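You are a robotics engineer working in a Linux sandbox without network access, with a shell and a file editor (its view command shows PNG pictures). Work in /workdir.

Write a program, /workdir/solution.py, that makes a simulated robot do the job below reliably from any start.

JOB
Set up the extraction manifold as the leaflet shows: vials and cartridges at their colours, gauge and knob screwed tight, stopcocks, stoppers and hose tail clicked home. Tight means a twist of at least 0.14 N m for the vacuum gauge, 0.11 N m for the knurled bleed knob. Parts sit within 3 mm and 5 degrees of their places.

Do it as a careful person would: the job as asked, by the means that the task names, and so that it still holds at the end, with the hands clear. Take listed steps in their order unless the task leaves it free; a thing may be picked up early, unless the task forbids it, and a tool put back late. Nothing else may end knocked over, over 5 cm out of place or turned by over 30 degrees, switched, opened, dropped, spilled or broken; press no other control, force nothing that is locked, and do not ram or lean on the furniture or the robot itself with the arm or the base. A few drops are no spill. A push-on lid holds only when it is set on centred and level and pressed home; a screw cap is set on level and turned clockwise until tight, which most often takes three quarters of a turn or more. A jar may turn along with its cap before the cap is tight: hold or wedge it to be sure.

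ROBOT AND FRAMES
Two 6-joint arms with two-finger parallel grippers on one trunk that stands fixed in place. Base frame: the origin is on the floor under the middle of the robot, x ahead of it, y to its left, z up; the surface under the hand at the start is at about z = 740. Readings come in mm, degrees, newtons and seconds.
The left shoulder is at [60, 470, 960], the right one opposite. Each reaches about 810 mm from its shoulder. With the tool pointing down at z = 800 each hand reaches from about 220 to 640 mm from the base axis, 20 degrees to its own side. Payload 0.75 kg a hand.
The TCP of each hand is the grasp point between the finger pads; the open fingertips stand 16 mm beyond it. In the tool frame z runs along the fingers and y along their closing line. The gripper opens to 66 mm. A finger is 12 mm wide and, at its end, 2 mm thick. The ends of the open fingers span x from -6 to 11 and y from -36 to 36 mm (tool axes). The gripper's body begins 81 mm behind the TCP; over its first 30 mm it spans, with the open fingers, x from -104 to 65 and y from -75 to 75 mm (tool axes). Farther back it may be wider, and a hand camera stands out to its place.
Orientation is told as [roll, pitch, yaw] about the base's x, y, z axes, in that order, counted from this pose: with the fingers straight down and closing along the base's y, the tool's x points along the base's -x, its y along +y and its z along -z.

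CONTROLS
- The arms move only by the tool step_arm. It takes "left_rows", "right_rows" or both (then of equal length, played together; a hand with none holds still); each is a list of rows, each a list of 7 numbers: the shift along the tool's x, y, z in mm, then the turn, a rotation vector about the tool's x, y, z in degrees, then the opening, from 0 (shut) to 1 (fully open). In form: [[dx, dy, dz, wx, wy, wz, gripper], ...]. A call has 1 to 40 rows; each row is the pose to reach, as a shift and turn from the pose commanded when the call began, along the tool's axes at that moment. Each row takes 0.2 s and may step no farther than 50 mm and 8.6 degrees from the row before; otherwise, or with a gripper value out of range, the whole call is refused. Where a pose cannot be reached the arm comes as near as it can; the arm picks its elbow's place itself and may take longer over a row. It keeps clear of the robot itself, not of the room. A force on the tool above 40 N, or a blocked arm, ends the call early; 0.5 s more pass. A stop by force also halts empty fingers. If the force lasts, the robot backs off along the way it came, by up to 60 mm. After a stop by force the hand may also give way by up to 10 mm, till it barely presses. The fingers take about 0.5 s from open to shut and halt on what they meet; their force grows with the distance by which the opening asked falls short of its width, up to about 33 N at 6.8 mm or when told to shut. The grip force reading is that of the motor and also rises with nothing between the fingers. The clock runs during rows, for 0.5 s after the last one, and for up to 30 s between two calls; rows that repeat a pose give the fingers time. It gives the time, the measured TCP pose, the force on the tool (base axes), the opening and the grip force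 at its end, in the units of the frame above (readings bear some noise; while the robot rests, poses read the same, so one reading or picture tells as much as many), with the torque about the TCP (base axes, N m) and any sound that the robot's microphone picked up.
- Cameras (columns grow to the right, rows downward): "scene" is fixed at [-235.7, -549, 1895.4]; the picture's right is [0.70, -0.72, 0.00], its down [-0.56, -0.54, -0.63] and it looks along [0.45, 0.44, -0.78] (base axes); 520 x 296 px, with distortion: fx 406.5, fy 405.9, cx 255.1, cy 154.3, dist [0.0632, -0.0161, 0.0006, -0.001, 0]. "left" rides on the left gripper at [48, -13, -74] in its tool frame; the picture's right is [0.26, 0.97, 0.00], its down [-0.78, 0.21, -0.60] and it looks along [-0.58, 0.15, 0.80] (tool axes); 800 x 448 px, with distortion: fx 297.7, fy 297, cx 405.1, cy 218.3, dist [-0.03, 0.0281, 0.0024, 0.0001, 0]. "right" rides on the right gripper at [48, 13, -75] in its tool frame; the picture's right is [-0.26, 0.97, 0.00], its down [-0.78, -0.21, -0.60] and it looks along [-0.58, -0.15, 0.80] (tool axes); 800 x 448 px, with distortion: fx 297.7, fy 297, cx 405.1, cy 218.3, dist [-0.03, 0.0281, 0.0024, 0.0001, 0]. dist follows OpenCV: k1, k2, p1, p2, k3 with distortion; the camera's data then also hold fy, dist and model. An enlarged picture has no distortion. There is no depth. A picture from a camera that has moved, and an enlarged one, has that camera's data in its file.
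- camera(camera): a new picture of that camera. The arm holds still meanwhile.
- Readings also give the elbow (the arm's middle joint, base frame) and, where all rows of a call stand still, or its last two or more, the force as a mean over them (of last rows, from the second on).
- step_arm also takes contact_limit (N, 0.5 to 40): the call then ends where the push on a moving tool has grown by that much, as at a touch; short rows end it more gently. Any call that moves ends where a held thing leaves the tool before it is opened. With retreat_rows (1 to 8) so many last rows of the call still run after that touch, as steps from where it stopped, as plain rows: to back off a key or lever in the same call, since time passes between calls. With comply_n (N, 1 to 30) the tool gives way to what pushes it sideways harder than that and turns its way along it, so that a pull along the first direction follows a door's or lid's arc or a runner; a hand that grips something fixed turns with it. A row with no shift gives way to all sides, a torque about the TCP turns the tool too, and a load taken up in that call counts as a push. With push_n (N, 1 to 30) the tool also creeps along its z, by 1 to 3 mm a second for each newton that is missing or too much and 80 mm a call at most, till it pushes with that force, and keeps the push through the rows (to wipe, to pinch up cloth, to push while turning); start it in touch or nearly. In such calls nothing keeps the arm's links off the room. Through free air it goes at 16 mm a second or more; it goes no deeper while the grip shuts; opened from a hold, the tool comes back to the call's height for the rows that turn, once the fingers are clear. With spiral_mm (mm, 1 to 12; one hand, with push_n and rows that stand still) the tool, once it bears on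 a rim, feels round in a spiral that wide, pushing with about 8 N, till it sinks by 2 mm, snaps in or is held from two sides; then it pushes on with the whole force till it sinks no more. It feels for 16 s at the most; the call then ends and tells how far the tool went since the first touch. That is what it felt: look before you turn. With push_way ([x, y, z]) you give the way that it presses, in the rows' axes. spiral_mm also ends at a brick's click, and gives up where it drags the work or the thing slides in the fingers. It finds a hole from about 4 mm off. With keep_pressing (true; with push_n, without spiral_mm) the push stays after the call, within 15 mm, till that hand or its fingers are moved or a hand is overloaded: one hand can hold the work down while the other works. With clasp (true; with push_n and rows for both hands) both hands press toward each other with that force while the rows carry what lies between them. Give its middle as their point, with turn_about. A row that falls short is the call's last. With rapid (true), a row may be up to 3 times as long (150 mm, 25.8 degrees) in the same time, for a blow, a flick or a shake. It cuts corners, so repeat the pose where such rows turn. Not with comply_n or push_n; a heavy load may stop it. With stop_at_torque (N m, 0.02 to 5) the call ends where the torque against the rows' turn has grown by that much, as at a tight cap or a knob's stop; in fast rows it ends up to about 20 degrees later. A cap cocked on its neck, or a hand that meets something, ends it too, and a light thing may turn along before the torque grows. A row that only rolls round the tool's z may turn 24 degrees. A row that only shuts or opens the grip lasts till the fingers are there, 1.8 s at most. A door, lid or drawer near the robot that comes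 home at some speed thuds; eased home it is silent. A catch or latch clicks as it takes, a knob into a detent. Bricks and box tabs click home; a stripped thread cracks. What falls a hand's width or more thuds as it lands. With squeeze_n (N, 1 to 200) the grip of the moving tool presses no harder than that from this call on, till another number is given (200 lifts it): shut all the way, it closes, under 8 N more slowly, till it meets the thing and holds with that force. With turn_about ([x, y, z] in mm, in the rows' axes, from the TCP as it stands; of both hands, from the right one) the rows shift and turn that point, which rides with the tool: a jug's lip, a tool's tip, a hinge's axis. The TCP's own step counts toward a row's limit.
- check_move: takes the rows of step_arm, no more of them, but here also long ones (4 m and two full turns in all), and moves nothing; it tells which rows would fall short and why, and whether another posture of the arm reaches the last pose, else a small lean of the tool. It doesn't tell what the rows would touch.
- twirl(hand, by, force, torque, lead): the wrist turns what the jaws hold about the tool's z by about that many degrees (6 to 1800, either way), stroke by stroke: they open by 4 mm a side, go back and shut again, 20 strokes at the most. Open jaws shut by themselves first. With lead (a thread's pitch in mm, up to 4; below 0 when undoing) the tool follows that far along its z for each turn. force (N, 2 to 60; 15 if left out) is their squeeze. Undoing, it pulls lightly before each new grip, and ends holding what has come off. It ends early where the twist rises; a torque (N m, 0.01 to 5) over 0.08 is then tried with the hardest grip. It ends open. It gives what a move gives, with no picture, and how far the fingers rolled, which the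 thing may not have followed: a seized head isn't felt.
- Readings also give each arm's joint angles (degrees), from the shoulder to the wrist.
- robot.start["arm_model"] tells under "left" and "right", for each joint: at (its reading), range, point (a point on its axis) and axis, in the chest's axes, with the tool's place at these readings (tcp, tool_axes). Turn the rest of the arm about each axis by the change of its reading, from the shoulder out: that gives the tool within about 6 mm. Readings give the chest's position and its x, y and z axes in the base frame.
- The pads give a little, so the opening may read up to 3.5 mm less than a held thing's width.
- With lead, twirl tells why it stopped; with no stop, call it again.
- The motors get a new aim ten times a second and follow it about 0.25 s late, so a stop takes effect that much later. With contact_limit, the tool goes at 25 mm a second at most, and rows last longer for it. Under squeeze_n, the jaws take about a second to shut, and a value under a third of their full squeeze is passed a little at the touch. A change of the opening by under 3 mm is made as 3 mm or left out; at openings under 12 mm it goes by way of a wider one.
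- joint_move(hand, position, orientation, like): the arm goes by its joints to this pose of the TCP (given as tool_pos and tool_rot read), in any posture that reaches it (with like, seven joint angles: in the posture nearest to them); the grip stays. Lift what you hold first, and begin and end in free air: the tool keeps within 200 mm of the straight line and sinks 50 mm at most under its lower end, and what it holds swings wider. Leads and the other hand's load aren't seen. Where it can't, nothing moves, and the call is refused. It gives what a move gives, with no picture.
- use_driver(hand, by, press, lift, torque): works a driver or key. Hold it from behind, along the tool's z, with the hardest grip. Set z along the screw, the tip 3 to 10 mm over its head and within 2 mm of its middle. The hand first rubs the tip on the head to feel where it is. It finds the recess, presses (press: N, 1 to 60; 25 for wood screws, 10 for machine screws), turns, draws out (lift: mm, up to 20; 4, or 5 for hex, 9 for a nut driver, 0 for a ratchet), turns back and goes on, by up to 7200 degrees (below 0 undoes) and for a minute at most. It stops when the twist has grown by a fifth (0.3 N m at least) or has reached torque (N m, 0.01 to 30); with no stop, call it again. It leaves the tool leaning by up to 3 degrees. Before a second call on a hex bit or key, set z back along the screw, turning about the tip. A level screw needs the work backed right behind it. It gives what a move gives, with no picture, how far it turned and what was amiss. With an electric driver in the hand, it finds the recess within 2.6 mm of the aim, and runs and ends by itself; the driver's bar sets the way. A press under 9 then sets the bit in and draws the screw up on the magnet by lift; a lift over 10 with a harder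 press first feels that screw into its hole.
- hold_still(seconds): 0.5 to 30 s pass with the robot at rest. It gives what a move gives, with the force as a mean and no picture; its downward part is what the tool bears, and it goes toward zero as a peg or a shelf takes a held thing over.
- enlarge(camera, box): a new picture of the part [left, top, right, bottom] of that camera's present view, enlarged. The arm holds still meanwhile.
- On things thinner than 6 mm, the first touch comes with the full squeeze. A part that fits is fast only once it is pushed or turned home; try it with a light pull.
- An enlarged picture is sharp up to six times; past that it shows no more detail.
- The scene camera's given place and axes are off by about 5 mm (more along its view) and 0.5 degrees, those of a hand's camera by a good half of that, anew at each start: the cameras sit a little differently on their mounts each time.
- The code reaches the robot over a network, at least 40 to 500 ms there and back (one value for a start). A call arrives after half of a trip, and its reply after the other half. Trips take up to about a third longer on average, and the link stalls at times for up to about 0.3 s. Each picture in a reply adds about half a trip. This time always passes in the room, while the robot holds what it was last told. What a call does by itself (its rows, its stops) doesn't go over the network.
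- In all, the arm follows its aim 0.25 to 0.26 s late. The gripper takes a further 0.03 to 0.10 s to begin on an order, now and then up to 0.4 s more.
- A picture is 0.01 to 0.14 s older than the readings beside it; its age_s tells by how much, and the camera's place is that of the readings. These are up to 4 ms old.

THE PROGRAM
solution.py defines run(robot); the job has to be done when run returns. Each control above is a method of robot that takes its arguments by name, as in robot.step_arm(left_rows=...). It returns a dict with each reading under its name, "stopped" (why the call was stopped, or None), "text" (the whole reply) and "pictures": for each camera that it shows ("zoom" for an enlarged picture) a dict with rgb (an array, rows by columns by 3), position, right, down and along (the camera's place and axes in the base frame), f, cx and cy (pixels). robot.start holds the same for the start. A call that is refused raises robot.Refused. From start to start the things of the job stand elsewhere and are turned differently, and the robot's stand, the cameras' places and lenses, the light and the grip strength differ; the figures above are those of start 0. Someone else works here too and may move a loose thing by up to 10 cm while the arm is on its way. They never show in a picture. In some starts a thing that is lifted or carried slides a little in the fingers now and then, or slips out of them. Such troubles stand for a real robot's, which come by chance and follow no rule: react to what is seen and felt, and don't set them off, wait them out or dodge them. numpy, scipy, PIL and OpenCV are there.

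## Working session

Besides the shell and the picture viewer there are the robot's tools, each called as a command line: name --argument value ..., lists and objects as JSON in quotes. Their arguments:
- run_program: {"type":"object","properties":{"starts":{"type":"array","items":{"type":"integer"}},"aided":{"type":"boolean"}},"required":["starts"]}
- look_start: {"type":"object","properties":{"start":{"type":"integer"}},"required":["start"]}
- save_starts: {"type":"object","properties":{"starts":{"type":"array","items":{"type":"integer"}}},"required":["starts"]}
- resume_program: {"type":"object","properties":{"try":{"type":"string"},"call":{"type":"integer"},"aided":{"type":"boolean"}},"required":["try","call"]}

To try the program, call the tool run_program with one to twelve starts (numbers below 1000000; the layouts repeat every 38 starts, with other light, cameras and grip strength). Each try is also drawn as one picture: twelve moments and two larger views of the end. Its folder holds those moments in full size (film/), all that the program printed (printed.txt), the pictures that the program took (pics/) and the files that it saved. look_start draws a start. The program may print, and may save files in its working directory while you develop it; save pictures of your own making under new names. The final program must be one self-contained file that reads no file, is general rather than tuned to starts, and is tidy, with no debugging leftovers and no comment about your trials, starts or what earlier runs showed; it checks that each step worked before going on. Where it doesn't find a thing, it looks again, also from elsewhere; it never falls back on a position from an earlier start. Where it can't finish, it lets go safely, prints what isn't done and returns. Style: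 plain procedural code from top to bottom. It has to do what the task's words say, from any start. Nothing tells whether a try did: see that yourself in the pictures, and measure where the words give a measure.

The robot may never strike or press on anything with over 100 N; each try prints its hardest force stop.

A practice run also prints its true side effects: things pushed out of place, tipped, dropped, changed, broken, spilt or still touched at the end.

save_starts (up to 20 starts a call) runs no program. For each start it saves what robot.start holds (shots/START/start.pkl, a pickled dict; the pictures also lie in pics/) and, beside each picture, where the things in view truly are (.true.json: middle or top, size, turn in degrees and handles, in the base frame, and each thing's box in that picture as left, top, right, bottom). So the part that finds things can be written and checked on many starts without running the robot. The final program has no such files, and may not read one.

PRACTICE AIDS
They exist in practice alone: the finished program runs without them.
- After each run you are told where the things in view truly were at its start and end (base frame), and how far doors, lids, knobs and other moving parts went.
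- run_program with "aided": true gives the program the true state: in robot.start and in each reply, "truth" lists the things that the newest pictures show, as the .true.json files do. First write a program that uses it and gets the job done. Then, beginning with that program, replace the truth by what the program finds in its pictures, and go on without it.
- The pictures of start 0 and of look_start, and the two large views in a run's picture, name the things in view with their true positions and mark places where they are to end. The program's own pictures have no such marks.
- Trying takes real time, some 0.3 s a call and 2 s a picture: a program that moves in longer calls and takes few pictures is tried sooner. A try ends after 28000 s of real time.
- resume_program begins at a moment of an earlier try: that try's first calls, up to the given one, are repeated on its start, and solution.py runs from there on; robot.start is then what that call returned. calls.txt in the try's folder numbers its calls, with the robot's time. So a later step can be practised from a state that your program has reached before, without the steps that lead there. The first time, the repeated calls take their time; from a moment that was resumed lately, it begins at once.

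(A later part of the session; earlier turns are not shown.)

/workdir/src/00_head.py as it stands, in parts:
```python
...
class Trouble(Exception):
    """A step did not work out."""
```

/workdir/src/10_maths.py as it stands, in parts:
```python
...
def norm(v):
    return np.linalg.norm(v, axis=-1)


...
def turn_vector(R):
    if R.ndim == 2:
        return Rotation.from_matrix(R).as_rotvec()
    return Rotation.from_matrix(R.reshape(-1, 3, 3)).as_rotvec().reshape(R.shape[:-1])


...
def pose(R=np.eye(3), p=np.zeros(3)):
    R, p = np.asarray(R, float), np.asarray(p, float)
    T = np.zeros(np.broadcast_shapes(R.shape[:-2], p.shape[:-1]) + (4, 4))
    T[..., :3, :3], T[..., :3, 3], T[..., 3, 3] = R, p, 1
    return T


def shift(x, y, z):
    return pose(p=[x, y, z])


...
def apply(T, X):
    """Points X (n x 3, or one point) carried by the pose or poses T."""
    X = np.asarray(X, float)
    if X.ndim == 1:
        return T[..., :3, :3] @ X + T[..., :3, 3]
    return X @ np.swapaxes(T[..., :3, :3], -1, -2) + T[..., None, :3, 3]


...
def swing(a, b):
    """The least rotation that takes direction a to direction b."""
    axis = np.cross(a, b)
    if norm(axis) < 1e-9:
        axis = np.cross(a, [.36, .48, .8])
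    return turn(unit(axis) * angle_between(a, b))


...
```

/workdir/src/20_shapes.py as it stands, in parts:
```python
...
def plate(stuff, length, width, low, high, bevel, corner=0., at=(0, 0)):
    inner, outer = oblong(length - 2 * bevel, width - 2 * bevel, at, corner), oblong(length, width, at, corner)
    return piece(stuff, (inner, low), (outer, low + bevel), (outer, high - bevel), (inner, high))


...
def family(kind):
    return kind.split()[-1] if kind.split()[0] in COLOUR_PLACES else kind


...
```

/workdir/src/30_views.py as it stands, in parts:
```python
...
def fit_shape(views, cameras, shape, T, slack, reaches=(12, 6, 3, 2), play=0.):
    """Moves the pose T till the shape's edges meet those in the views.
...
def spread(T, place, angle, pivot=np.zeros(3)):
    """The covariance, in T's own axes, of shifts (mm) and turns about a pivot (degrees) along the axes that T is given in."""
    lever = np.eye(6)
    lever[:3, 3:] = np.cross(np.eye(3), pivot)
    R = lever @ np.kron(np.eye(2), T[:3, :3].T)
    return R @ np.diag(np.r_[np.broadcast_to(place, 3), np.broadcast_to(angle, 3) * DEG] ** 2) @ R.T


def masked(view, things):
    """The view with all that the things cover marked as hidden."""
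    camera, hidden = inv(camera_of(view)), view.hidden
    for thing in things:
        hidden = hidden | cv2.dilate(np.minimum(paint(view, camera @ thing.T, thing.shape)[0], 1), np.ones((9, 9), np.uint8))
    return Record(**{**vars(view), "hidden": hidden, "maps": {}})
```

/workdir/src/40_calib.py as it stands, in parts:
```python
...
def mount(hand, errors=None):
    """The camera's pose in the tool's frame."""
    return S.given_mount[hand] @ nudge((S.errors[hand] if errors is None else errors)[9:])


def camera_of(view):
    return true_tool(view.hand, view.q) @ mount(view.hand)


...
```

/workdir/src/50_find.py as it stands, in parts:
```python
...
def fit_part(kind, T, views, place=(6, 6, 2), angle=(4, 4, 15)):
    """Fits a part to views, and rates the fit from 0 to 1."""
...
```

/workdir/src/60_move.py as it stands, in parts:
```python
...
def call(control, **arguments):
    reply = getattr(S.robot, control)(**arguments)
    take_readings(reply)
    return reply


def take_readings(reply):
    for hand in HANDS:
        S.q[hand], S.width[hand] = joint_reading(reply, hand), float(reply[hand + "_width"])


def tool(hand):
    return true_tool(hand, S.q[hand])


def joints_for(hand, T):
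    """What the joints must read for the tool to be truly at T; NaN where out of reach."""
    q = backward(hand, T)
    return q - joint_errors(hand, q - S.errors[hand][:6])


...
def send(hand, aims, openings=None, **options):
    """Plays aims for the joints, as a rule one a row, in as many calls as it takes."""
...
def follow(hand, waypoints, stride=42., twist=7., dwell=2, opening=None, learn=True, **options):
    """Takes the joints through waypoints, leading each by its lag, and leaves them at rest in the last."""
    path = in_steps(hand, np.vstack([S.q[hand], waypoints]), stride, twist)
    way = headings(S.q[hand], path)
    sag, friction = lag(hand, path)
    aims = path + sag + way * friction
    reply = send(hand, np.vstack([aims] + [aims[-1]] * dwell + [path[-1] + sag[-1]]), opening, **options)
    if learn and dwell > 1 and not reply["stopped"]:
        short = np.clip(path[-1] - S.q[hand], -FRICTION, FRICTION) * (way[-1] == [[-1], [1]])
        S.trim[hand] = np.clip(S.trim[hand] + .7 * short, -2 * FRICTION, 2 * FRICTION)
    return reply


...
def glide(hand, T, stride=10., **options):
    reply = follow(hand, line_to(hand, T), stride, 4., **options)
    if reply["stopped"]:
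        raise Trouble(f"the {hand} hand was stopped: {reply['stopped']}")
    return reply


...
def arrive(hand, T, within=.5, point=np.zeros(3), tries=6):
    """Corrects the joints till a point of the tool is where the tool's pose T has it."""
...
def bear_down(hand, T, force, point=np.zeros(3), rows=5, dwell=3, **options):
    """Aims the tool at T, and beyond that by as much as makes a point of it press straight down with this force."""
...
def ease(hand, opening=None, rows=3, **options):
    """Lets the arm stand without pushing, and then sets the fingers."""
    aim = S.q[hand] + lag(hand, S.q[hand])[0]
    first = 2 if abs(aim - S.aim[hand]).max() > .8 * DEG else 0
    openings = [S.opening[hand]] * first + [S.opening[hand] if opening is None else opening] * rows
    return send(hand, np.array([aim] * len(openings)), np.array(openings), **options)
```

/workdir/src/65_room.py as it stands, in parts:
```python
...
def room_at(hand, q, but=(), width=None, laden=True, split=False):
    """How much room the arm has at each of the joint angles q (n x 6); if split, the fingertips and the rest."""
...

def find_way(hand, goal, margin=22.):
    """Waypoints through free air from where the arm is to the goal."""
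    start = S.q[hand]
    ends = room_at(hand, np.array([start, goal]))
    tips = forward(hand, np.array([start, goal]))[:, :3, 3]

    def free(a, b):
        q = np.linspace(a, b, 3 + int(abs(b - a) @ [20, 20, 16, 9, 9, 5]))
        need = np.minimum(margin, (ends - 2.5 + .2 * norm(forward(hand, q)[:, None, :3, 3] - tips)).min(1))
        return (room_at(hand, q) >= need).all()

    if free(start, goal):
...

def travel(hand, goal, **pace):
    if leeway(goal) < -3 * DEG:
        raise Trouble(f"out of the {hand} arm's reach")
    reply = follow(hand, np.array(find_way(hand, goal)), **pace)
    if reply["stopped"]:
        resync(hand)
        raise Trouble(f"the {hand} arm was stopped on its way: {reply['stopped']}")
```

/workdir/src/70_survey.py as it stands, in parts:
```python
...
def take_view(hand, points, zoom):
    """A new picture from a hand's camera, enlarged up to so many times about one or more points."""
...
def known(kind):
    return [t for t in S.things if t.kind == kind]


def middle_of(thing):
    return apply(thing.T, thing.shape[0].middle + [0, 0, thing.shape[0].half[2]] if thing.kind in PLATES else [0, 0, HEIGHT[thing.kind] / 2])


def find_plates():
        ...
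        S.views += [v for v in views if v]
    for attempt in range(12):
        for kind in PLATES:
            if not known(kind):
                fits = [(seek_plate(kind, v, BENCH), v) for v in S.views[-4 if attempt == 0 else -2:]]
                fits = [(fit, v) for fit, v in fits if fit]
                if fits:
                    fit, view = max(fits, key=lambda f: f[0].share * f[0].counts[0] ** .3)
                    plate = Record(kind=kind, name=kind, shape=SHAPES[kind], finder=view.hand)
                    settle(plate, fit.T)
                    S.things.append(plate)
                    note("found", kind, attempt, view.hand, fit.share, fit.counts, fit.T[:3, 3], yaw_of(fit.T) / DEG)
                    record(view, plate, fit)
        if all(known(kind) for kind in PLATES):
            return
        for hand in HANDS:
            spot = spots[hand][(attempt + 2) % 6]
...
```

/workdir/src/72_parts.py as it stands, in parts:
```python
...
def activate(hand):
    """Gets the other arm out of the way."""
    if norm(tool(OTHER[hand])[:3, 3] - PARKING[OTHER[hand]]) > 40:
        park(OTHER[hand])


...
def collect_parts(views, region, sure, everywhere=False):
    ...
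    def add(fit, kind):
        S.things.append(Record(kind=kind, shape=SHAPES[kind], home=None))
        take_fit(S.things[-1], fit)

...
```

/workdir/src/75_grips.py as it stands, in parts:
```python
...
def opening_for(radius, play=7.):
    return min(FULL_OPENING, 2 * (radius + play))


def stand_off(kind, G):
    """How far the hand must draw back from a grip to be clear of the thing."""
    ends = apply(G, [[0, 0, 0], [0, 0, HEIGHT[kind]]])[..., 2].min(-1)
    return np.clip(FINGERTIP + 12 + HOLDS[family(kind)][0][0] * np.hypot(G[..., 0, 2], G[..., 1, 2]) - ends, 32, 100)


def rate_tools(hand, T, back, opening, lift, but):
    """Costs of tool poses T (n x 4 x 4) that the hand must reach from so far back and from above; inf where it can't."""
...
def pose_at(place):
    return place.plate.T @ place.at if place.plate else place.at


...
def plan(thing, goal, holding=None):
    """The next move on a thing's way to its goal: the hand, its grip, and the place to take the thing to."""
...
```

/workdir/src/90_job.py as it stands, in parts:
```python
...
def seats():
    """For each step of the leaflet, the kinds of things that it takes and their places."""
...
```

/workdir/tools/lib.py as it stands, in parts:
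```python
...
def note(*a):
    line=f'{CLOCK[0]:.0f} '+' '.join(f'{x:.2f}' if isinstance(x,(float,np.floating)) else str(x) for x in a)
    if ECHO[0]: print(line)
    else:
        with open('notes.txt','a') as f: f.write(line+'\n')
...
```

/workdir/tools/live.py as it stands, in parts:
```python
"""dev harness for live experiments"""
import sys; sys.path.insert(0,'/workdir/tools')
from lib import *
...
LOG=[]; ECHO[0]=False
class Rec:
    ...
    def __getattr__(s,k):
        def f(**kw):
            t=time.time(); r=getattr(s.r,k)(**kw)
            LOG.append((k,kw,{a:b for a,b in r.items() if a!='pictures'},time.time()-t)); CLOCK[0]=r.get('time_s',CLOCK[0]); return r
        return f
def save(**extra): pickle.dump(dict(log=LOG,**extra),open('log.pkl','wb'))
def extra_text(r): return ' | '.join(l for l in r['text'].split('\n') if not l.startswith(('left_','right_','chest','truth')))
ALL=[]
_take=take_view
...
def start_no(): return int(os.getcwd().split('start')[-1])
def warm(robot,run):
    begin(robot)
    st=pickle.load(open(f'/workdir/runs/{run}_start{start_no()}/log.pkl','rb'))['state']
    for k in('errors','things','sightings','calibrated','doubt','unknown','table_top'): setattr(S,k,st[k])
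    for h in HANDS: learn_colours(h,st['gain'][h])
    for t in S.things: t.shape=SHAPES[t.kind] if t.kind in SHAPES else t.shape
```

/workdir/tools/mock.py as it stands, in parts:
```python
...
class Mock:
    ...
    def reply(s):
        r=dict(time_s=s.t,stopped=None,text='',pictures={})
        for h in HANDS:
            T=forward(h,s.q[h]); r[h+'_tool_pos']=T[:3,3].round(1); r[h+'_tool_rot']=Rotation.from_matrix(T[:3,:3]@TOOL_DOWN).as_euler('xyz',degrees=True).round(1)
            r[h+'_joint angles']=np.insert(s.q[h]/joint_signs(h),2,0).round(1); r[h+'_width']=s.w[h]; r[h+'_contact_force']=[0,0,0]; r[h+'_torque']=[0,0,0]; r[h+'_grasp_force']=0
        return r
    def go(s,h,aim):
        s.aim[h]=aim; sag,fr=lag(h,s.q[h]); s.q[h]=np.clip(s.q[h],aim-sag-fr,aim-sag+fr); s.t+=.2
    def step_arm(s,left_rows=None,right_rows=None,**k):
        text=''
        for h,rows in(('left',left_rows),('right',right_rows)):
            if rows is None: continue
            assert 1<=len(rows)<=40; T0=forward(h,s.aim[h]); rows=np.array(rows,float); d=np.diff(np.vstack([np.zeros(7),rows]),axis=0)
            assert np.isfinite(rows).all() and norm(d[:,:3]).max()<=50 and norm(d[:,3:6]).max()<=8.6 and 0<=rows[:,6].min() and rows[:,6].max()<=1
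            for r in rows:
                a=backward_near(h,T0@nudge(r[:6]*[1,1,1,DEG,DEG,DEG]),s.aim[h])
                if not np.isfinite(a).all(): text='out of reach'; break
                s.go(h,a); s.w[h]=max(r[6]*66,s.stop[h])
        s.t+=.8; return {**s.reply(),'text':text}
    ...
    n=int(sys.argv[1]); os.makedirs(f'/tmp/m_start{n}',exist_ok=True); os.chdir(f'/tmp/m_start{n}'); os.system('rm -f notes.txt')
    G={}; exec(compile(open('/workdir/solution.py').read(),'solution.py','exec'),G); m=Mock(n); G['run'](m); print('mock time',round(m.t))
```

```bash
cd /workdir && python - <<'E'
def sub(f,a,b,n=1):
    s=open(f).read(); assert s.count(a)>=1,(f,a); open(f,'w').write(s.replace(a,b) if n==0 else s.replace(a,b,n))
sub('src/60_move.py','''    reply = send(hand, np.vstack([aims] + [aims[-1]] * dwell + [path[-1] + sag[-1]]), opening, **options)
''','''    aims = np.vstack([aims] + [aims[-1]] * dwell + [path[-1] + sag[-1]])
    openings = np.where(np.arange(len(aims)) < len(path) / 2, S.opening[hand], opening or S.opening[hand])
    reply = send(hand, aims, openings, **options)
''')
sub('src/60_move.py','''    reply = getattr(S.robot, control)(**arguments)
    take_readings(reply)
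''','''    reply = getattr(S.robot, control)(**arguments)
    take_readings(reply)
    for hand, held in S.held.items():
        if held:
            held.thing.T = tool(hand) @ held.grip
''')
sub('src/65_room.py','def find_way(hand, goal, margin=22.):','def find_way(hand, goal, width, margin=22.):')
sub('src/65_room.py','ends = room_at(hand, np.array([start, goal]))','ends = room_at(hand, np.array([start, goal]), width=width)')
sub('src/65_room.py','return (room_at(hand, q) >= need).all()','return (room_at(hand, q, width=width) >= need).all()')
sub('src/65_room.py','''def travel(hand, goal, **pace):''','''def travel(hand, goal, opening=None, **pace):''')
sub('src/65_room.py','np.array(find_way(hand, goal)), **pace)','np.array(find_way(hand, goal, max(S.width[hand], opening or 0))), opening=opening, **pace)')
sub('src/72_parts.py','shape=SHAPES[kind], home=None))','shape=SHAPES[kind], home=None, tried=[]))')
sub('src/70_survey.py','Record(kind=kind, name=kind, shape=SHAPES[kind], finder=view.hand)','Record(kind=kind, shape=SHAPES[kind], home=None, tried=[])')
sub('tools/live.py','''    for t in S.things: t.shape=SHAPES[t.kind] if t.kind in SHAPES else t.shape
''','''    for t in S.things: t.shape=SHAPES[t.kind] if t.kind in SHAPES else t.shape; t.tried=[]; t.home=None
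''')
sub('tools/live.py','''CLOCK[0]=r.get('time_s',CLOCK[0]); return r''','''CLOCK[0]=r.get('time_s',CLOCK[0])
            x=' | '.join(l for l in r.get('text','').split('\\n') if l and not l.startswith(('left_','right_','chest','truth','time_s','left joints allow','right joints allow','stops so far')))
            if x and k not in('camera','enlarge'): note('   >>',len(LOG),k,x[:400])
            return r''')
E
cat > src/80_handle.py <<'E'


# ------------------------------------------------------------------ taking and putting

WEIGHT = {"carrier": .15, "cover": .25, "gauge": .1, "vial": .03}


def outline(thing):
    return apply(thing.T, np.vstack([p.points[::3] for p in thing.shape]))


def parts_before(view, thing):
    """The parts that may hide a thing in a view."""
    eye = camera_of(view)[:3, 3]
    return [t for t in S.things if t.kind in RESTS and t is not thing
            and (thing.kind in PLATES or norm(middle_of(t) - eye) < norm(middle_of(thing) - eye))]


def refit_plate(view, plate, place=4.):
    """A plate's pose as one view has it, or None if it isn't where it was."""
    view = masked(view, parts_before(view, plate))
    first = np.clip(place * view.f / norm(plate.T[:3, 3] - camera_of(view)[:3, 3]), 6, 40)
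    fit = fit_shape([view], [camera_of(view)], plate.shape, plate.T, spread(plate.T, [place, place, 2], [.5, .5, place / 2]),
                    np.geomspace(first, 2, 5))
    note("  plate", plate.kind, fit.share, fit.counts[0], gap(plate.T, fit.T) * [1, 1, 1, 57, 57, 57])
    return fit.T if fit.share > .5 and fit.counts[0] > 40 else None


def refit(hand, thing):
    """Looks at a thing from where the hand stands and corrects its pose; tells whether it is there."""
    view = take_view(hand, outline(thing), 3.2)
    if thing.kind in PLATES:
        T = refit_plate(view, thing)
    else:
        fit = fit_part(thing.kind, thing.T, [masked(view, parts_before(view, thing))], (5, 5, 1.2), (2, 2, 8))
        note("  refit", thing.kind, fit.rating, fit.share, fit.counts[0], fit.T[:3, 3] - thing.T[:3, 3], gap(thing.T, fit.T)[3:] / DEG, fit.T[2, :3])
        T = fit.T if fit.rating > .45 else None
    if T is not None:
        thing.T = T
    return T is not None


def check_grip(hand, slide=2.):
    """Looks how the held thing sits in the fingers; tells whether it was seen."""
    held = S.held[hand]
    view = take_view(hand, outline(held.thing), 4)
    slack = spread(held.grip, [slide, .3, slide], [.7, 1.5 * slide, .7], inv(held.grip)[:3, 3])
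    slack[5, 5] += (3 * DEG) ** 2
    first = np.clip(2.5 * slide * view.f / 120, 8, 40)
    fit = fit_shape([view], [mount(hand)], held.thing.shape, held.grip, slack, np.geomspace(first, 2, 5))
    note("  grip", held.thing.kind, fit.share, fit.counts[0], fit.T[:3, 3] - held.grip[:3, 3], turn_vector(fit.T[:3, :3] @ held.grip[:3, :3].T) / DEG,
         "sd", np.sqrt(np.diag(np.linalg.inv(fit.firmness + np.linalg.inv(slack)))) * [1, 1, 1, 57, 57, 57])
    if fit.share > .5:
        held.grip, held.thing.T = fit.T, tool(hand) @ fit.T
    return fit.share > .5


def set_fingers(hand, opening, **options):
    return send(hand, [S.aim[hand]], opening, **options)


def centred(G):
    """The pose that a round thing takes in the tool's frame when the fingers close on it."""
    axis, nearest = G[:3, 2], G[:3, 3] + G[:3, 2] * dot(G[:3, 2], [PAD_MIDDLE, 0, 10] - G[:3, 3])
    return shift(*nearest * [1, 0, 1]) @ pose(swing(axis, axis * [1, 0, 1])) @ shift(*-nearest) @ G


def take(thing, move):
    """Grips a thing and lifts it."""
    hand = move.hand
    activate(hand)
    travel(hand, joints_for(hand, thing.T @ inv(move.G) @ shift(0, 0, -stand_off(thing.kind, move.G))), opening_for(move.radius))
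    if not refit(hand, thing):
        raise Trouble(f"the {thing.kind} is not where it was")
    T = thing.T @ inv(move.G)
    glide(hand, T @ shift(0, 0, -stand_off(thing.kind, move.G) + 8))
    glide(hand, T)
    arrive(hand, T, .8, EZ * 10, 3)
    thing.tried.append((hand, move.G))
    grip = centred(inv(tool(hand)) @ thing.T)
    reply = set_fingers(hand, 0)
    note("  closed", S.width[hand], "of", 2 * move.radius, reply[hand + "_grasp_force"])
    if abs(S.width[hand] + 1 - 2 * move.radius) > 3.5:
        raise Trouble(f"the fingers missed the {thing.kind}")
    S.held[hand], S.load[hand] = Record(thing=thing, grip=grip, radius=move.radius), WEIGHT.get(family(thing.kind), 0.)
    glide(hand, shift(0, 0, 25) @ tool(hand), 7)
    check_grip(hand)


def let_go(hand):
    """Opens the fingers and draws the hand back."""
    held = S.held[hand]
    ease(hand, rows=1)
    S.held[hand], S.load[hand] = None, 0.
    set_fingers(hand, opening_for(held.radius))
    glide(hand, tool(hand) @ shift(0, 0, -stand_off(held.thing.kind, held.grip)))


def best_turn(hand, place):
    """The turn about its own axis with which the held thing is best brought to a place."""
    held = S.held[hand]
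    turns = AZIMUTHS[:1] if held.thing.kind in KEYED else AZIMUTHS
    cost = rate_tools(hand, pose_at(place) @ turns @ inv(held.grip), stand_off(held.thing.kind, held.grip),
                      opening_for(held.radius), place.lift, [held.thing])
    note("  turn", cost.min())
    return turns[cost.argmin()]


def sink(hand, seat, force, step):
    """Lowers the held thing step by step toward its seat; gives how far above that it stops."""
    held = S.held[hand]
    height = held.thing.T[2, 3] - seat[2, 3]
    while height > .5:
        before, reach = height, min(step, height + .5)
        reply = bear_down(hand, shift(0, 0, height - reach) @ seat @ inv(held.grip), force, held.grip[:3, 3], 2, 2)
        height = held.thing.T[2, 3] - seat[2, 3]
        note("  sink", held.thing.T[:3, 3] - seat[:3, 3], reply[hand + "_contact_force"], S.width[hand])
        if reply["stopped"] or before - height < reach / 3:
            break
    return height


def press(hand, forces):
    held = S.held[hand]
    T = tool(hand)
    for force in forces:
        reply = bear_down(hand, T, force, held.grip[:3, 3], 2, 2)
        note("  press", force, held.thing.T[:3, 3] - apply(T, held.grip[:3, 3]), reply[hand + "_contact_force"], S.width[hand])
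        if reply["stopped"] or "click" in reply["text"]:
            break


def put(hand, place):
    """Brings the held thing over a place and lowers it in; gives how far above its seat it stops."""
    held = S.held[hand]
    turned = best_turn(hand, place)
    seat = pose_at(place) @ turned
    travel(hand, joints_for(hand, shift(0, 0, place.lift) @ seat @ inv(held.grip)))
    if place.lift > place.sunk + 25:
        glide(hand, shift(0, 0, place.sunk + 14) @ seat @ inv(held.grip), 16)
    if place.plate and held.thing.kind in RESTS:
        check_grip(hand, 1.)
        T = refit_plate(take_view(hand, seat[:3, 3] + EZ * place.sunk, 1.5), place.plate)
        if T is not None:
            seat = T @ place.at @ turned
    for above, tolerance in ((6, 1.), (2, .45)):
        T = shift(0, 0, place.sunk + above) @ seat @ inv(held.grip)
        glide(hand, T)
        arrive(hand, T, tolerance if place.plate else 3, held.grip[:3, 3])
    return sink(hand, seat, 3, 3.5 if place.sunk < 20 else 7)
E
cat > solution.py <<'E'
import sys; sys.path.insert(0,'/workdir/tools')
from live import *
def bring(thing,goal,forces=()):
    for n in range(4):
        S.tag=thing.kind
        move=plan(thing,goal); take(thing,move); thing.tried=[]
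        h=put(move.hand,move.place); note('put',thing.kind,h)
        if move.place is goal and forces: press(move.hand,forces)
        let_go(move.hand)
        if thing.kind in PLATES: thing.T=pose_at(move.place)
        note('after',refit(move.hand,thing),gap(pose_at(move.place),thing.T)*[1,1,1,57,57,57])
        if move.place is goal: thing.home=goal; return
def do(step,forces=(),count=9):
    for kind,g in sorted(seats()[step],key=lambda s:-min(norm(pose_at(s[1])[:3,3]-SHOULDER[h]) for h in HANDS))[:count]:
        t=next(t for t in sorted(known(kind),key=lambda t:getattr(t,'mode',None) is None or t.mode.name!='plugged') if not t.home)
        bring(t,g,forces)
@guarded
def run(robot):
    warm(robot,'W'); n=start_no(); F=(8,14,20,26,32)
    if n==0: do(2); do(3,(),2); do(4,(8,16))
    if n==7: do(0,F); do(1,(8,))
    if n==8: do(4,(8,16)); do(5,F,1); do(6,F,1); do(7,F,1)
E
python - <<'E'
s=open('/workdir/tools/mock.py').read()
s=s.replace("s.go(h,a); s.w[h]=max(r[6]*66,s.stop[h])","s.go(h,a); s.w[h]=r[6]*66 if r[6]>0 else s.stop[h]")
s=s.replace("m=Mock(n); G['run'](m)","""m=Mock(n); import lib
    _take=lib.take
    def take(thing,move): m.stop[move.hand]=2*move.radius-1; return _take(thing,move)
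    lib.take=G['take']=take; _refit=lib.refit
    def refit(hand,thing): T=thing.T; _refit(hand,thing); thing.T=T; return True
    lib.refit=G['refit']=refit
    G['run'](m)""")
open('/workdir/tools/mock.py','w').write(s)
E
for n in 0 8; do python tools/mock.py $n & done; wait; python tools/mock.py 7;  head -50 /tmp/m_start8/notes.txt
```

```text
cpu 7 calls 91
mock time 175
cpu 10 calls 96
mock time 183
cpu 9 calls 88
mock time 181
8 plan cover left tilt 0 height 50.75 grip 0.91 take 1.27 total 1.63 direct 1.63 False
12   plate cover 0.04 406 [-1.24  0.45 -2.08 -0.04 -0.22  0.98]
17   arrive [-0.   -0.2  -0.03]
18   closed 22.80 of 23.80 0
20   grip cover 0.07 411 [ 2.13  0.1  -0.11] [-0.19  2.64  0.37] sd [0.28 0.36 0.47 0.59 0.18 0.11]
20   turn 0.36
27   arrive [ 0.02 -0.01 -0.03]
29   arrive [ 0.03  0.04 -0.03]
31   sink [-1.14  0.81 18.02] [0, 0, 0] 22.80
32   sink [-1.15  0.88  8.03] [0, 0, 0] 22.80
34   sink [-1.31  0.86 -1.96] [0, 0, 0] 22.80
34 put cover -1.96
35   press 8 [-3.29  2.48 -7.98] [0, 0, 0] 22.80
37   press 16 [ -6.78   5.06 -15.84] [0, 0, 0] 22.80
42   plate cover 0.04 415 [ 0.73  1.09  0.51 -0.04  0.06  0.34]
42 after True [0. 0. 0. 0. 0. 0.]
42 plan stopper left tilt 40 height 21.50 grip 1.37 take 3.34 total 5.00 direct 5.00 False
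50   refit stopper 0.01 0.37 34 [-0.87  3.27 -0.48] [-0.18  0.22 -0.32] [0. 0. 1.]
55   arrive [0.02 0.03 0.  ]
56   closed 12.00 of 13.00 0
58   grip stopper 0.15 25 [ 0.48 -0.21  0.46] [ 0.19  0.06 -0.11] sd [0.31 1.92 0.9  2.77 0.59 3.06]
58   turn 0.87
63   grip stopper 0.12 24 [ 0.58 -0.09  0.16] [ 0.08  0.21 -0.03] sd [0.32 1.03 0.53 1.43 0.61 3.06]
63   plate cover 0.06 349 [-1.3   0.54 -0.04  0.06 -0.14  0.51]
66   arrive [-0.06  0.01 -0.06]
68   arrive [-0.01  0.03  0.01]
70   sink [-0.53  1.03  2.22] [0, 0, 0] 12.00
71   sink [-0.54  1.07 -4.72] [0, 0, 0] 12.00
71 put stopper -4.72
73   press 8 [ -1.71   3.4  -11.43] [0, 0, 0] 12.00
74   press 14 [ -3.02   6.28 -20.12] [0, 0, 0] 12.00
76   press 20 [ -4.52   9.26 -28.7 ] [0, 0, 0] 12.00
78   press 26 [ -6.21  12.35 -37.17] [0, 0, 0] 12.00
79   press 32 [ -8.    15.43 -45.64] [0, 0, 0] 12.00
84   refit stopper 0.00 0.34 34 [ 1.76  2.83 -0.56] [-0.12  0.3   0.3 ] [-0.11  0.    0.99]
84 after True [-18.56   2.7  -50.29   0.15   6.15  -0.96]
84 plan stopcock right tilt 50 height 34.50 grip 1.49 take 4.16 total 6.51 direct 6.51 False
98   refit stopcock 0.00 0.24 64 [-0.2  -2.44 -0.38] [ 0.02  0.16 -0.12] [0.   0.01 1.  ]
103   arrive [-0.01 -0.03  0.02]
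104   closed 10.90 of 11.90 0
106   grip stopcock 0.13 66 [0.03 0.26 0.52] [ 0.77 -0.45  0.96] sd [0.48 1.88 0.64 2.5  0.83 1.48]
106   turn 1.11
112   grip stopcock 0.13 67 [0.09 0.02 0.1 ] [-1.45 -0.06 -1.18] sd [0.35 1.29 0.4  1.42 0.62 1.15]
112   plate cover 0.04 178 [-0.03  0.42  0.05  0.   -0.08  1.05]
115   arrive [-0.02 -0.04 -0.02]
117   arrive [ 0.    0.02 -0.04]
119   sink [-0.96 -1.88 -3.76] [0, 0, 0] 10.90
119 put stopcock -3.76
120   press 8 [ -2.36  -4.6  -27.07] [0, 0, 0] 10.90
122   press 14 [ -4.67  -9.56 -48.09] [0, 0, 0] 10.90
```

```bash
cd /workdir && python - <<'E'
s=open('src/80_handle.py').read()
a=s.index('def sink'); b=s.index('def press')
s=s[:a]+'''def sink(hand, seat, step):
    """Lowers the held thing step by step toward its seat, bearing down where it sticks; gives how far above that it stops."""
    held, force = S.held[hand], 0
    height = held.thing.T[2, 3] - seat[2, 3]
    while height > .6 and force < 12:
        before, reach = height, .5 if force else min(step, height + .5)
        reply = bear_down(hand, shift(0, 0, height - reach) @ seat @ inv(held.grip), force, held.grip[:3, 3], 2, 2)
        height = held.thing.T[2, 3] - seat[2, 3]
        note("  sink", force, held.thing.T[:3, 3] - seat[:3, 3], reply[hand + "_contact_force"], S.width[hand])
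        if reply["stopped"]:
            break
        force = 0 if before - height > min(step / 2.5, before / 2) else force + 5
    return height


'''+s[b:].replace('sink(hand, seat, 3, 3.5 if','sink(hand, seat, 3.5 if')
open('src/80_handle.py','w').write(s)
E
python tools/mock.py 7
```

```text
cpu 9 calls 94
mock time 188
```

run_program --starts '[0,7,8]'

```text
start 0: the program ran to its end; ended at 274 s after 140 calls; force stops 0; side effects: none; picture: runs/019_start0/film.png
truly, at the start (base frame, mm): glass manifold chamber middle [436.0, 187.0, 797.0], turned 65.0 degrees; vial carrier middle [283.0, 522.0, 788.0], turned -91.0 degrees; manifold cover middle [618.0, 541.0, 772.0], turned -147.0 degrees; red collection vial middle [382.0, 501.0, 786.0], turned 145.0 degrees; red extraction cartridge middle [442.0, -133.0, 790.0], turned -95.0 degrees; yellow collection vial middle [409.0, 657.0, 786.0], turned 171.0 degrees; yellow extraction cartridge middle [667.0, -170.0, 782.0], turned 42.0 degrees; green collection vial middle [391.0, 412.0, 786.0], turned -88.0 degrees; green extraction cartridge middle [544.0, -97.0, 782.0], turned -31.0 degrees; blue collection vial middle [448.0, 540.0, 786.0], turned -27.0 degrees; blue extraction cartridge middle [535.0, -164.0, 782.0], turned -137.0 degrees; stopcock middle [382.0, -84.0, 769.0], turned -95.0 degrees; stopcock middle [378.0, -127.0, 769.0], turned -95.0 degrees; stopcock middle [375.0, -171.0, 769.0], turned -95.0 degrees; stopcock middle [556.0, -351.0, 745.0], turned -31.0 degrees; port stopper middle [326.0, -79.0, 763.0], turned -95.0 degrees
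truly, at the end (base frame, mm): glass manifold chamber middle [436.0, 187.0, 797.0], turned 65.0 degrees; vial carrier middle [413.0, 136.0, 796.0], turned 65.0 degrees; manifold cover middle [416.0, 137.0, 876.0], turned 66.0 degrees; red collection vial middle [376.0, 58.0, 798.0], turned -3.0 degrees; red extraction cartridge middle [442.0, -133.0, 790.0], turned -95.0 degrees; yellow collection vial middle [396.0, 99.0, 798.0], turned 175.0 degrees; yellow extraction cartridge middle [667.0, -170.0, 782.0], turned 42.0 degrees; green collection vial middle [391.0, 412.0, 786.0], turned -88.0 degrees; green extraction cartridge middle [544.0, -97.0, 782.0], turned -31.0 degrees; blue collection vial middle [448.0, 540.0, 786.0], turned -27.0 degrees; blue extraction cartridge middle [535.0, -164.0, 782.0], turned -137.0 degrees; stopcock middle [382.0, -84.0, 769.0], turned -95.0 degrees; stopcock middle [378.0, -127.0, 769.0], turned -95.0 degrees; stopcock middle [375.0, -171.0, 769.0], turned -95.0 degrees; stopcock middle [556.0, -351.0, 745.0], turned -31.0 degrees; port stopper middle [326.0, -79.0, 763.0], turned -95.0 degrees
cpu 9 calls 140

start 7: the program ran to its end; ended at 266 s after 119 calls; force stops 0; side effects: none; picture: runs/019_start7/film.png
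truly, at the start (base frame, mm): glass manifold chamber middle [466.0, 190.0, 797.0], turned 81.0 degrees; vial carrier middle [277.0, 497.0, 788.0], turned -94.0 degrees; manifold cover middle [598.0, 540.0, 772.0], turned -175.0 degrees; red collection vial middle [331.0, 306.0, 786.0], turned 161.0 degrees; red extraction cartridge middle [596.0, -146.0, 782.0], turned -31.0 degrees; yellow collection vial middle [383.0, 694.0, 786.0], turned -167.0 degrees; yellow extraction cartridge middle [505.0, -221.0, 790.0], turned -90.0 degrees; green collection vial middle [480.0, 438.0, 786.0], turned 24.0 degrees; green extraction cartridge middle [536.0, 2.0, 752.0], turned -6.0 degrees; blue collection vial middle [391.0, 642.0, 786.0], turned -112.0 degrees; blue extraction cartridge middle [573.0, -215.0, 782.0], turned 83.0 degrees; stopcock middle [419.0, -48.0, 745.0], turned 92.0 degrees; stopcock middle [441.0, -133.0, 769.0], turned -90.0 degrees; stopcock middle [441.0, -177.0, 769.0], turned -90.0 degrees; stopcock middle [559.0, -289.0, 745.0], turned 14.0 degrees; port stopper middle [387.0, -27.0, 746.0], turned 10.0 degrees
truly, at the end (base frame, mm): glass manifold chamber middle [466.0, 190.0, 797.0], turned 81.0 degrees; vial carrier middle [277.0, 497.0, 788.0], turned -94.0 degrees; manifold cover middle [598.0, 540.0, 772.0], turned -175.0 degrees; red collection vial middle [331.0, 306.0, 786.0], turned 161.0 degrees; red extraction cartridge middle [596.0, -146.0, 782.0], turned -31.0 degrees; yellow collection vial middle [383.0, 694.0, 786.0], turned -167.0 degrees; yellow extraction cartridge middle [505.0, -221.0, 790.0], turned -90.0 degrees; green collection vial middle [480.0, 438.0, 786.0], turned 24.0 degrees; green extraction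 cartridge middle [536.0, 2.0, 752.0], turned -6.0 degrees; blue collection vial middle [391.0, 642.0, 786.0], turned -112.0 degrees; blue extraction cartridge middle [573.0, -215.0, 782.0], turned 83.0 degrees; stopcock middle [559.0, -289.0, 745.0], turned 14.0 degrees; port stopper middle [387.0, -27.0, 746.0], turned 10.0 degrees; port stopper middle [385.0, -133.0, 763.0], turned -90.0 degrees; vacuum gauge middle [457.0, 319.0, 803.0], turned 31.0 degrees; knurled bleed knob middle [511.0, 321.0, 792.0], turned -100.0 degrees
cpu 11 calls 119

start 8: the program ran to its end; ended at 243 s after 142 calls; force stops 1, the hardest at 40 N; side effects: none; picture: runs/019_start8/film.png
truly, at the start (base frame, mm): glass manifold chamber middle [415.0, 192.0, 797.0], turned -54.0 degrees; vial carrier middle [282.0, 512.0, 788.0], turned -99.0 degrees; manifold cover middle [554.0, 517.0, 772.0], turned -67.0 degrees; red collection vial middle [376.0, 505.0, 786.0], turned -95.0 degrees; red extraction cartridge middle [619.0, -148.0, 782.0], turned -47.0 degrees; yellow collection vial middle [525.0, 706.0, 786.0], turned 165.0 degrees; yellow extraction cartridge middle [427.0, -326.0, 752.0], turned 173.0 degrees; green collection vial middle [391.0, 402.0, 786.0], turned -106.0 degrees; blue collection vial middle [409.0, 592.0, 786.0], turned -9.0 degrees; blue extraction cartridge middle [434.0, -193.0, 790.0], turned -92.0 degrees; stopcock middle [417.0, -30.0, 745.0], turned -130.0 degrees; stopcock middle [372.0, -147.0, 769.0], turned -92.0 degrees; stopcock middle [370.0, -191.0, 769.0], turned -92.0 degrees; stopcock middle [369.0, -235.0, 769.0], turned -92.0 degrees; port stopper middle [329.0, -42.0, 746.0], turned -151.0 degrees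; vacuum gauge middle [241.0, -275.0, 760.0], turned 100.0 degrees
truly, at the end (base frame, mm): glass manifold chamber middle [415.0, 192.0, 797.0], turned -54.0 degrees; vial carrier middle [282.0, 512.0, 788.0], turned -99.0 degrees; manifold cover middle [382.0, 236.0, 863.0], turned -54.0 degrees; red collection vial middle [376.0, 505.0, 786.0], turned -95.0 degrees; red extraction cartridge middle [619.0, -148.0, 782.0], turned -47.0 degrees; yellow collection vial middle [525.0, 706.0, 786.0], turned 165.0 degrees; yellow extraction cartridge middle [427.0, -326.0, 752.0], turned 173.0 degrees; green collection vial middle [391.0, 402.0, 786.0], turned -106.0 degrees; blue collection vial middle [409.0, 592.0, 786.0], turned -9.0 degrees; blue extraction cartridge middle [432.0, 168.0, 942.0], turned -173.0 degrees; stopcock middle [428.0, 166.0, 890.0], turned -53.0 degrees; port stopper middle [448.0, 207.0, 884.0], turned -154.0 degrees; vacuum gauge middle [241.0, -275.0, 760.0], turned 100.0 degrees; knurled bleed knob middle [257.0, -151.0, 770.0], turned -92.0 degrees; hose tail middle [248.0, -22.0, 747.0], turned 153.0 degrees; fittings holder middle [345.0, -169.0, 754.0], turned -92.0 degrees
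cpu 10 calls 142
```

```bash
cd /workdir; cut -c1-190 runs/019_start0/notes.txt | grep -v arrive | awk '!/sink 0/ || NR%1==0' | head -120
```

```text
10 plan carrier left tilt 0 height 76.00 grip 0.68 take 1.05 total 1.83 direct 1.83 False
15   plate carrier 0.84 268 [ 0.09  0.79 -0.19  0.05 -0.06  0.02]
21   closed 17.10 of 18 33.70
24   grip carrier 0.91 288 [-0.56 -0.32 -0.07] [ 0.04 -0.2  -0.04] sd [0.05 0.1  0.06 0.13 0.07 0.03]
24   turn 0.77
50   sink 0 [  0.26  -0.43 106.85] [2.2, -1.6, 3.1] 17.10
52   sink 0 [ -0.49   0.02 101.25] [1.3, -1.8, 3.5] 17.10
53   sink 0 [-0.49  0.01 95.94] [1.5, -1.3, 3.9] 17.10
55   sink 0 [-0.86  0.28 90.06] [1.4, -1.0, 3.1] 17.10
56   sink 0 [-0.46 -0.32 83.96] [2.0, -2.0, 4.0] 17.10
58   sink 0 [-0.6  -0.39 77.65] [1.1, -1.8, 3.2] 17.10
60   sink 0 [-0.15 -0.38 71.36] [2.5, -2.9, 3.4] 17.10
61   sink 0 [ 0.18 -0.63 65.76] [1.4, -1.2, 3.1] 17.10
63   sink 0 [-0.38 -0.38 59.37] [0.0, -0.1, 1.9] 17.10
64   sink 0 [ 0.42 -0.8  52.66] [1.3, -1.8, 3.2] 17.10
66   sink 0 [-0.72  0.15 44.98] [-0.5, 0.8, 3.2] 17.10
68   sink 0 [ 0.07 -0.82 38.87] [1.3, -1.5, 3.8] 17.10
69   sink 0 [-0.39 -0.63 32.77] [2.3, -1.5, 2.7] 17.10
71   sink 0 [-0.98  0.11 25.79] [0.8, 0.1, 2.8] 17.10
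73   sink 0 [ 0.17 -1.09 20.17] [1.4, -1.7, 3.0] 17.10
74   sink 0 [ 0.38 -1.36 14.67] [1.4, -2.2, 2.8] 17.10
76   sink 0 [-0.64 -0.49  8.09] [-1.1, 0.5, 3.1] 17.10
77   sink 0 [ 0.46 -1.28  3.28] [2.8, -1.9, 7.8] 17.10
79   sink 0 [ 0.56 -1.28  3.28] [-2.4, 2.0, 8.5] 17.10
81   sink 5 [ 0.54 -1.26  3.17] [-9.7, 8.8, 8.5] 17.10
82   sink 10 [ 0.5  -1.28  3.08] [-2.6, 1.5, 14.4] 17.10
82 put carrier 3.08
88   plate carrier 0.84 270 [-1.96  0.4   3.41  0.17  0.09  0.07]
88 after True [-1.96  0.4   3.41  0.17  0.09  0.07]
88 plan red vial left tilt 0 height 83.00 grip 0.98 take 1.39 total 2.48 direct 2.48 False
100   refit red vial 0.88 0.88 235 [ 1.5   1.03 -1.95] [ 0.85 -0.28 -0.93] [-0. -0.  1.]
110   closed 25.00 of 28.20 33.40
113   grip red vial 0.93 175 [-0.51 -0.77 -0.37] [0.52 0.08 0.45] sd [0.07 0.07 0.12 0.06 0.07 1.47]
113   turn 1.10
124   grip red vial 0.90 173 [ 0.   -0.04 -0.07] [ 0.1  -0.    0.51] sd [0.06 0.06 0.11 0.06 0.06 1.44]
124   plate carrier 0.96 255 [-0.44 -0.53 -0.22 -0.07  0.02  0.  ]
144   sink 0 [ 0.12 -0.91 33.7 ] [2.9, -1.6, 4.9] 25.00
145   sink 0 [ 0.42 -0.22 27.22] [1.5, -2.0, 4.4] 25.00
147   sink 0 [ 0.7  -0.87 20.21] [1.9, -1.9, 3.7] 25.00
149   sink 0 [-0.22  0.07 12.33] [-3.3, 3.0, 2.4] 25.00
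150   sink 0 [ 0.28 -0.8   5.82] [1.6, -2.5, 4.9] 25.00
152   sink 0 [ 0.36 -0.67 -0.68] [0.0, -1.2, 4.1] 25.00
152 put red vial -0.68
157   refit red vial 0.76 0.76 238 [-0.45 -1.49 -0.27] [ 0.08 -0.3  -0.26] [0.01 0.01 1.  ]
157 after True [ -3.11  -1.11  -1.17   0.45   0.26 133.78]
157 plan yellow vial left tilt 0 height 77.00 grip 0.76 take 1.10 total 2.38 direct 2.38 False
165   refit yellow vial 0.78 0.88 244 [-1.08 -1.64 -1.29] [-0.38  0.24 -3.62] [-0.01  0.    1.  ]
173   closed 25.30 of 28.20 33.30
176   grip yellow vial 0.92 173 [ 1.57 -0.07  0.41] [0.14 0.36 0.16] sd [0.07 0.06 0.11 0.06 0.07 1.37]
176   turn 1.27
185   grip yellow vial 0.80 174 [ 0.27 -0.05 -0.27] [ 0.04  0.01 -0.24] sd [0.07 0.07 0.18 0.06 0.07 1.48]
185   plate carrier 0.76 242 [-0.5  -0.71 -0.11 -0.16 -0.02 -0.02]
198   sink 0 [ 0.46 -0.83 33.99] [2.6, -2.6, 5.7] 25.30
199   sink 0 [ 0.59 -0.26 27.51] [2.4, -1.4, 4.8] 25.30
201   sink 0 [ 0.21  0.17 21.42] [1.7, -1.8, 3.9] 25.30
202   sink 0 [ 0.79 -0.37 14.01] [2.1, -2.5, 4.2] 25.30
204   sink 0 [ 0.71 -0.19  6.91] [2.0, -2.1, 5.0] 25.30
206   sink 0 [ 0.18 -0.03 -0.47] [0.4, -1.5, 4.8] 25.30
206 put yellow vial -0.47
211   refit yellow vial 0.66 0.70 243 [-0.29 -1.68 -0.54] [-0.2   0.45 -0.93] [-0.01 -0.01  1.  ]
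211 after True [ -1.94  -1.2   -1.24  -0.29   0.33 -60.76]
211 plan cover left tilt 10 height 50.75 grip 0.89 take 1.27 total 1.72 direct 1.72 False
218   plate cover 0.96 382 [ 0.49 -0.62 -0.69 -0.17 -0.28 -0.08]
226   closed 23.00 of 23.80 33.00
228   grip cover 0.96 398 [ 0.31 -0.32  0.2 ] [ 0.08 -0.15 -0.03] sd [0.04 0.06 0.04 0.08 0.03 0.03]
228   turn 0.40
257   sink 0 [ 1.36  0.53 24.02] [5.7, -1.3, 7.7] 23.40
259   sink 0 [ 1.45  0.52 23.92] [-2.6, 4.8, 7.3] 23.40
260   sink 5 [ 1.15  2.13 20.75] [-9.3, 11.1, 2.5] 23.70
262   sink 0 [ 2.08  2.35 18.45] [5.1, 1.0, 11.0] 23.80
264   sink 5 [ 2.08  2.36 18.36] [5.7, -0.6, 14.4] 23.80
265   sink 10 [ 2.2   2.46 18.26] [-4.6, 7.8, 13.6] 24.00
265 put cover 18.26
267   press 8 [-0.02  0.17  0.01] [1.2, 1.5, 14.5] 24.00
268   press 16 [-0.02  0.17 -0.09] [-4.6, 3.3, 20.3] 24.00
274   plate cover 0.35 326 [ 0.28 -0.1   2.94 -0.24  0.54  1.92]
274 after False [0. 0. 0. 0. 0. 0.]
```

```bash
cd /workdir && cut -c1-220 runs/019_start7/notes.txt
```

```text
11 plan hose tail left tilt -40 height 7.25 grip 2.27 take 5.81 total 8.86 direct 8.86 False
19   refit hose tail 0.79 0.79 114 [ 0.62 -1.02  2.16] [-2.79  2.13 -0.36] [-1.    0.   -0.08]
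26   arrive [-0.22 -0.23  0.6 ]
27   closed 13.90 of 16 33.20
30   grip hose tail 0.68 109 [ 0.96 -0.12 -1.98] [-0.55  1.12 -0.  ] sd [0.03 0.03 0.25 0.09 0.13 1.49]
30   turn 2.01
40   grip hose tail 0.52 110 [ 0.16 -0.04 -0.12] [-0.02  0.21  0.13] sd [0.04 0.05 0.23 0.11 0.13 1.97]
40   plate chamber 0.87 186 [ 0.2  -0.42  1.89 -0.24  0.06  0.27]
44   arrive [-0.09 -0.25  1.04]
45   arrive [ 0.56  0.05 -1.38]
47   arrive [-0.24  0.13 -1.08]
49   arrive [-0.71 -0.28  0.28]
51   arrive [ 0.54 -0.06  0.98]
53   arrive [-0.14  0.16 -0.29]
55   sink 0 [ 0.78 -0.15  8.87] [-6.8, 0.7, 4.9] 13.90
57   sink 0 [ 0.68 -0.06  8.68] [-7.4, 1.0, 7.1] 13.90
59   sink 5 [-0.06  0.68  2.57] [-9.3, -0.9, 5.2] 13.90
61   sink 0 [0.37 0.56 1.87] [-16.2, 1.7, 5.8] 13.90
62   sink 5 [0.69 0.42 1.49] [5.5, 1.8, 11.3] 13.90
64   sink 10 [0.92 0.29 1.38] [-10.1, 0.7, 16.7] 13.90
64 put hose tail 1.38
66   press 8 [ 0.07 -0.    0.04] [-12.1, 0.8, 14.3] 13.90
68   press 14 [ 0.17 -0.   -0.36] [-5.8, 1.1, 22.1] 13.90
70    >> 31 step_arm heard: snap
70   press 20 [-0.14  0.49 -1.76] [1.8, 1.2, 27.1] 13.90
71   press 26 [-0.03  0.62 -2.27] [-13.2, -0.3, 31.0] 13.90
73   press 32 [ 0.07  0.64 -3.78] [5.9, -0.8, 38.1] 14.00
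79   refit hose tail 0.73 0.73 110 [ 0.3  -0.31  0.79] [ 0.26  1.92 -1.02] [-0.03  0.01  1.  ]
79 after True [  0.78   0.12   1.09  -2.37   1.15 148.79]
79 plan knob left tilt 40 height 20.00 grip 1.48 take 2.71 total 4.76 direct 4.76 False
89   refit knob 0.87 0.87 157 [-0.95  0.99  1.91] [0.31 1.23 2.83] [-0.03  0.05  1.  ]
95   arrive [-0.53  0.62 -0.37]
97   arrive [-0.22 -0.47 -0.86]
98   closed 24.50 of 25.60 33.20
101   grip knob 0.81 145 [-0.2  -0.43  0.52] [ 0.71 -0.85  0.54] sd [0.13 0.09 0.06 0.32 0.32 1.91]
101   turn 1.21
109   grip knob 0.85 144 [ 0.29 -0.   -0.16] [0.05 0.68 0.36] sd [0.11 0.08 0.05 0.28 0.27 1.91]
109   plate chamber 0.59 292 [-1.    1.21  1.04  0.44  0.05 -0.08]
112   arrive [ 0.65 -0.08  2.87]
114   arrive [0.94 0.61 1.25]
116   arrive [-0.37 -0.21 -0.43]
119   arrive [-0.73  0.25 -1.35]
120   arrive [ 0.11  0.52 -0.75]
122   arrive [ 0.3   0.43 -0.86]
124   arrive [-0.46  0.45 -0.75]
127   arrive [-0.18  0.33 -0.76]
128   arrive [-0.41  0.37 -0.75]
132   sink 0 [ 1.42 -0.63 13.55] [-10.2, 2.5, 9.1] 24.50
134   sink 5 [ 1.62 -0.57 13.47] [-7.9, 0.1, 11.5] 24.50
136   sink 10 [ 1.59 -0.59 13.27] [4.2, -0.1, 17.4] 24.50
136 put knob 13.27
138   press 8 [-0.11 -0.04 -0.08] [-6.0, -0.1, 15.8] 24.50
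143   refit knob 0.00 0.07 148 [ 1.76 -2.74  0.32] [ 0.02 -0.11 -0.39] [ 0.01 -0.01  1.  ]
143 after False [  -1.62   -0.9    14.35   -0.62    0.39 -134.17]
143 plan gauge right tilt 0 height 23.40 grip 0.83 take 1.37 total 5.46 direct inf ('upright', array([293., -26., 740.]))
160   refit gauge 0.97 0.97 357 [-0.63 -0.44 -0.75] [0.21 0.14 0.44] [0. 0. 1.]
166   arrive [-0.32 -0.83 -0.15]
168   arrive [ 0.   -0.84 -0.05]
170   arrive [-0.5  -0.77 -0.25]
174   closed 42.40 of 44 33.00
177   grip gauge 0.97 282 [-1.2   0.15 -0.07] [-0.27 -0.03 -0.67] sd [0.04 0.04 0.03 0.06 0.08 0.47]
177   turn 0.62
189   arrive [0.15 1.87 0.2 ]
192   arrive [-0.1   0.56  0.29]
193   sink 0 [ 0.41 -0.26 -0.09] [-4.0, -6.0, 6.6] 42.40
193 put gauge -0.09
199   refit gauge 0.97 0.97 364 [ 2.34 -0.42 -0.13] [ 0.04  0.16 -0.17] [-0.  0.  1.]
199 after True [-1.98 -1.82 -0.13  0.03  0.15 89.29]
199 plan gauge left tilt 10 height 23.40 grip 0.82 take 1.49 total 2.45 direct 2.45 False
213   refit gauge 0.80 0.80 353 [ 0.16 -0.65  0.05] [-0.12 -0.09 -0.95] [ 0. -0.  1.]
219   arrive [-1.12 -1.67  1.46]
221   arrive [-0.64  0.38 -0.14]
223   closed 42.30 of 44 32.90
226   grip gauge 0.93 279 [-0.33  0.19 -0.12] [-0.26 -0.11  0.2 ] sd [0.04 0.04 0.03 0.05 0.08 0.51]
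226   turn 0.93
232   grip gauge 0.95 279 [ 0.08 -0.01 -0.  ] [-0.01  0.04 -0.22] sd [0.04 0.04 0.03 0.05 0.08 0.52]
232   plate chamber 0.72 147 [ 0.03  0.34  0.67 -0.16 -0.09 -0.14]
235   arrive [ 1.31 -0.73  1.53]
237   arrive [-1.28  0.05 -0.33]
239   arrive [ 0.02 -0.35 -0.44]
241   arrive [-0.23  1.08 -0.28]
243   arrive [-0.2  -0.53  0.15]
245   arrive [-0.3  -0.46 -0.06]
247   arrive [-0.29  0.07  0.36]
249   sink 0 [-0.18 -1.24 10.05] [1.1, -0.1, 4.5] 42.30
251   sink 0 [ 0.24 -1.33  7.67] [3.0, -1.2, 4.8] 42.30
252   sink 0 [-0.21 -0.92  4.67] [0.8, 0.1, 8.3] 42.30
254   sink 0 [-0.1  -0.95  4.56] [0.5, 1.1, 14.4] 42.30
256   sink 5 [-0.1  -0.94  4.56] [-5.4, 1.1, 11.8] 42.30
258   sink 10 [-0.01 -0.94  4.47] [-3.9, 1.9, 18.1] 42.30
258 put gauge 4.47
260   press 8 [-0.01 -0.01 -0.  ] [-0.7, 1.3, 16.4] 42.30
265   refit gauge 0.96 0.96 356 [0.08 0.09 0.15] [-0.41 -0.13 -0.79] [ 0. -0.  1.]
265 after True [ -0.88   0.05   5.89  -0.07  -0.24 118.47]
```

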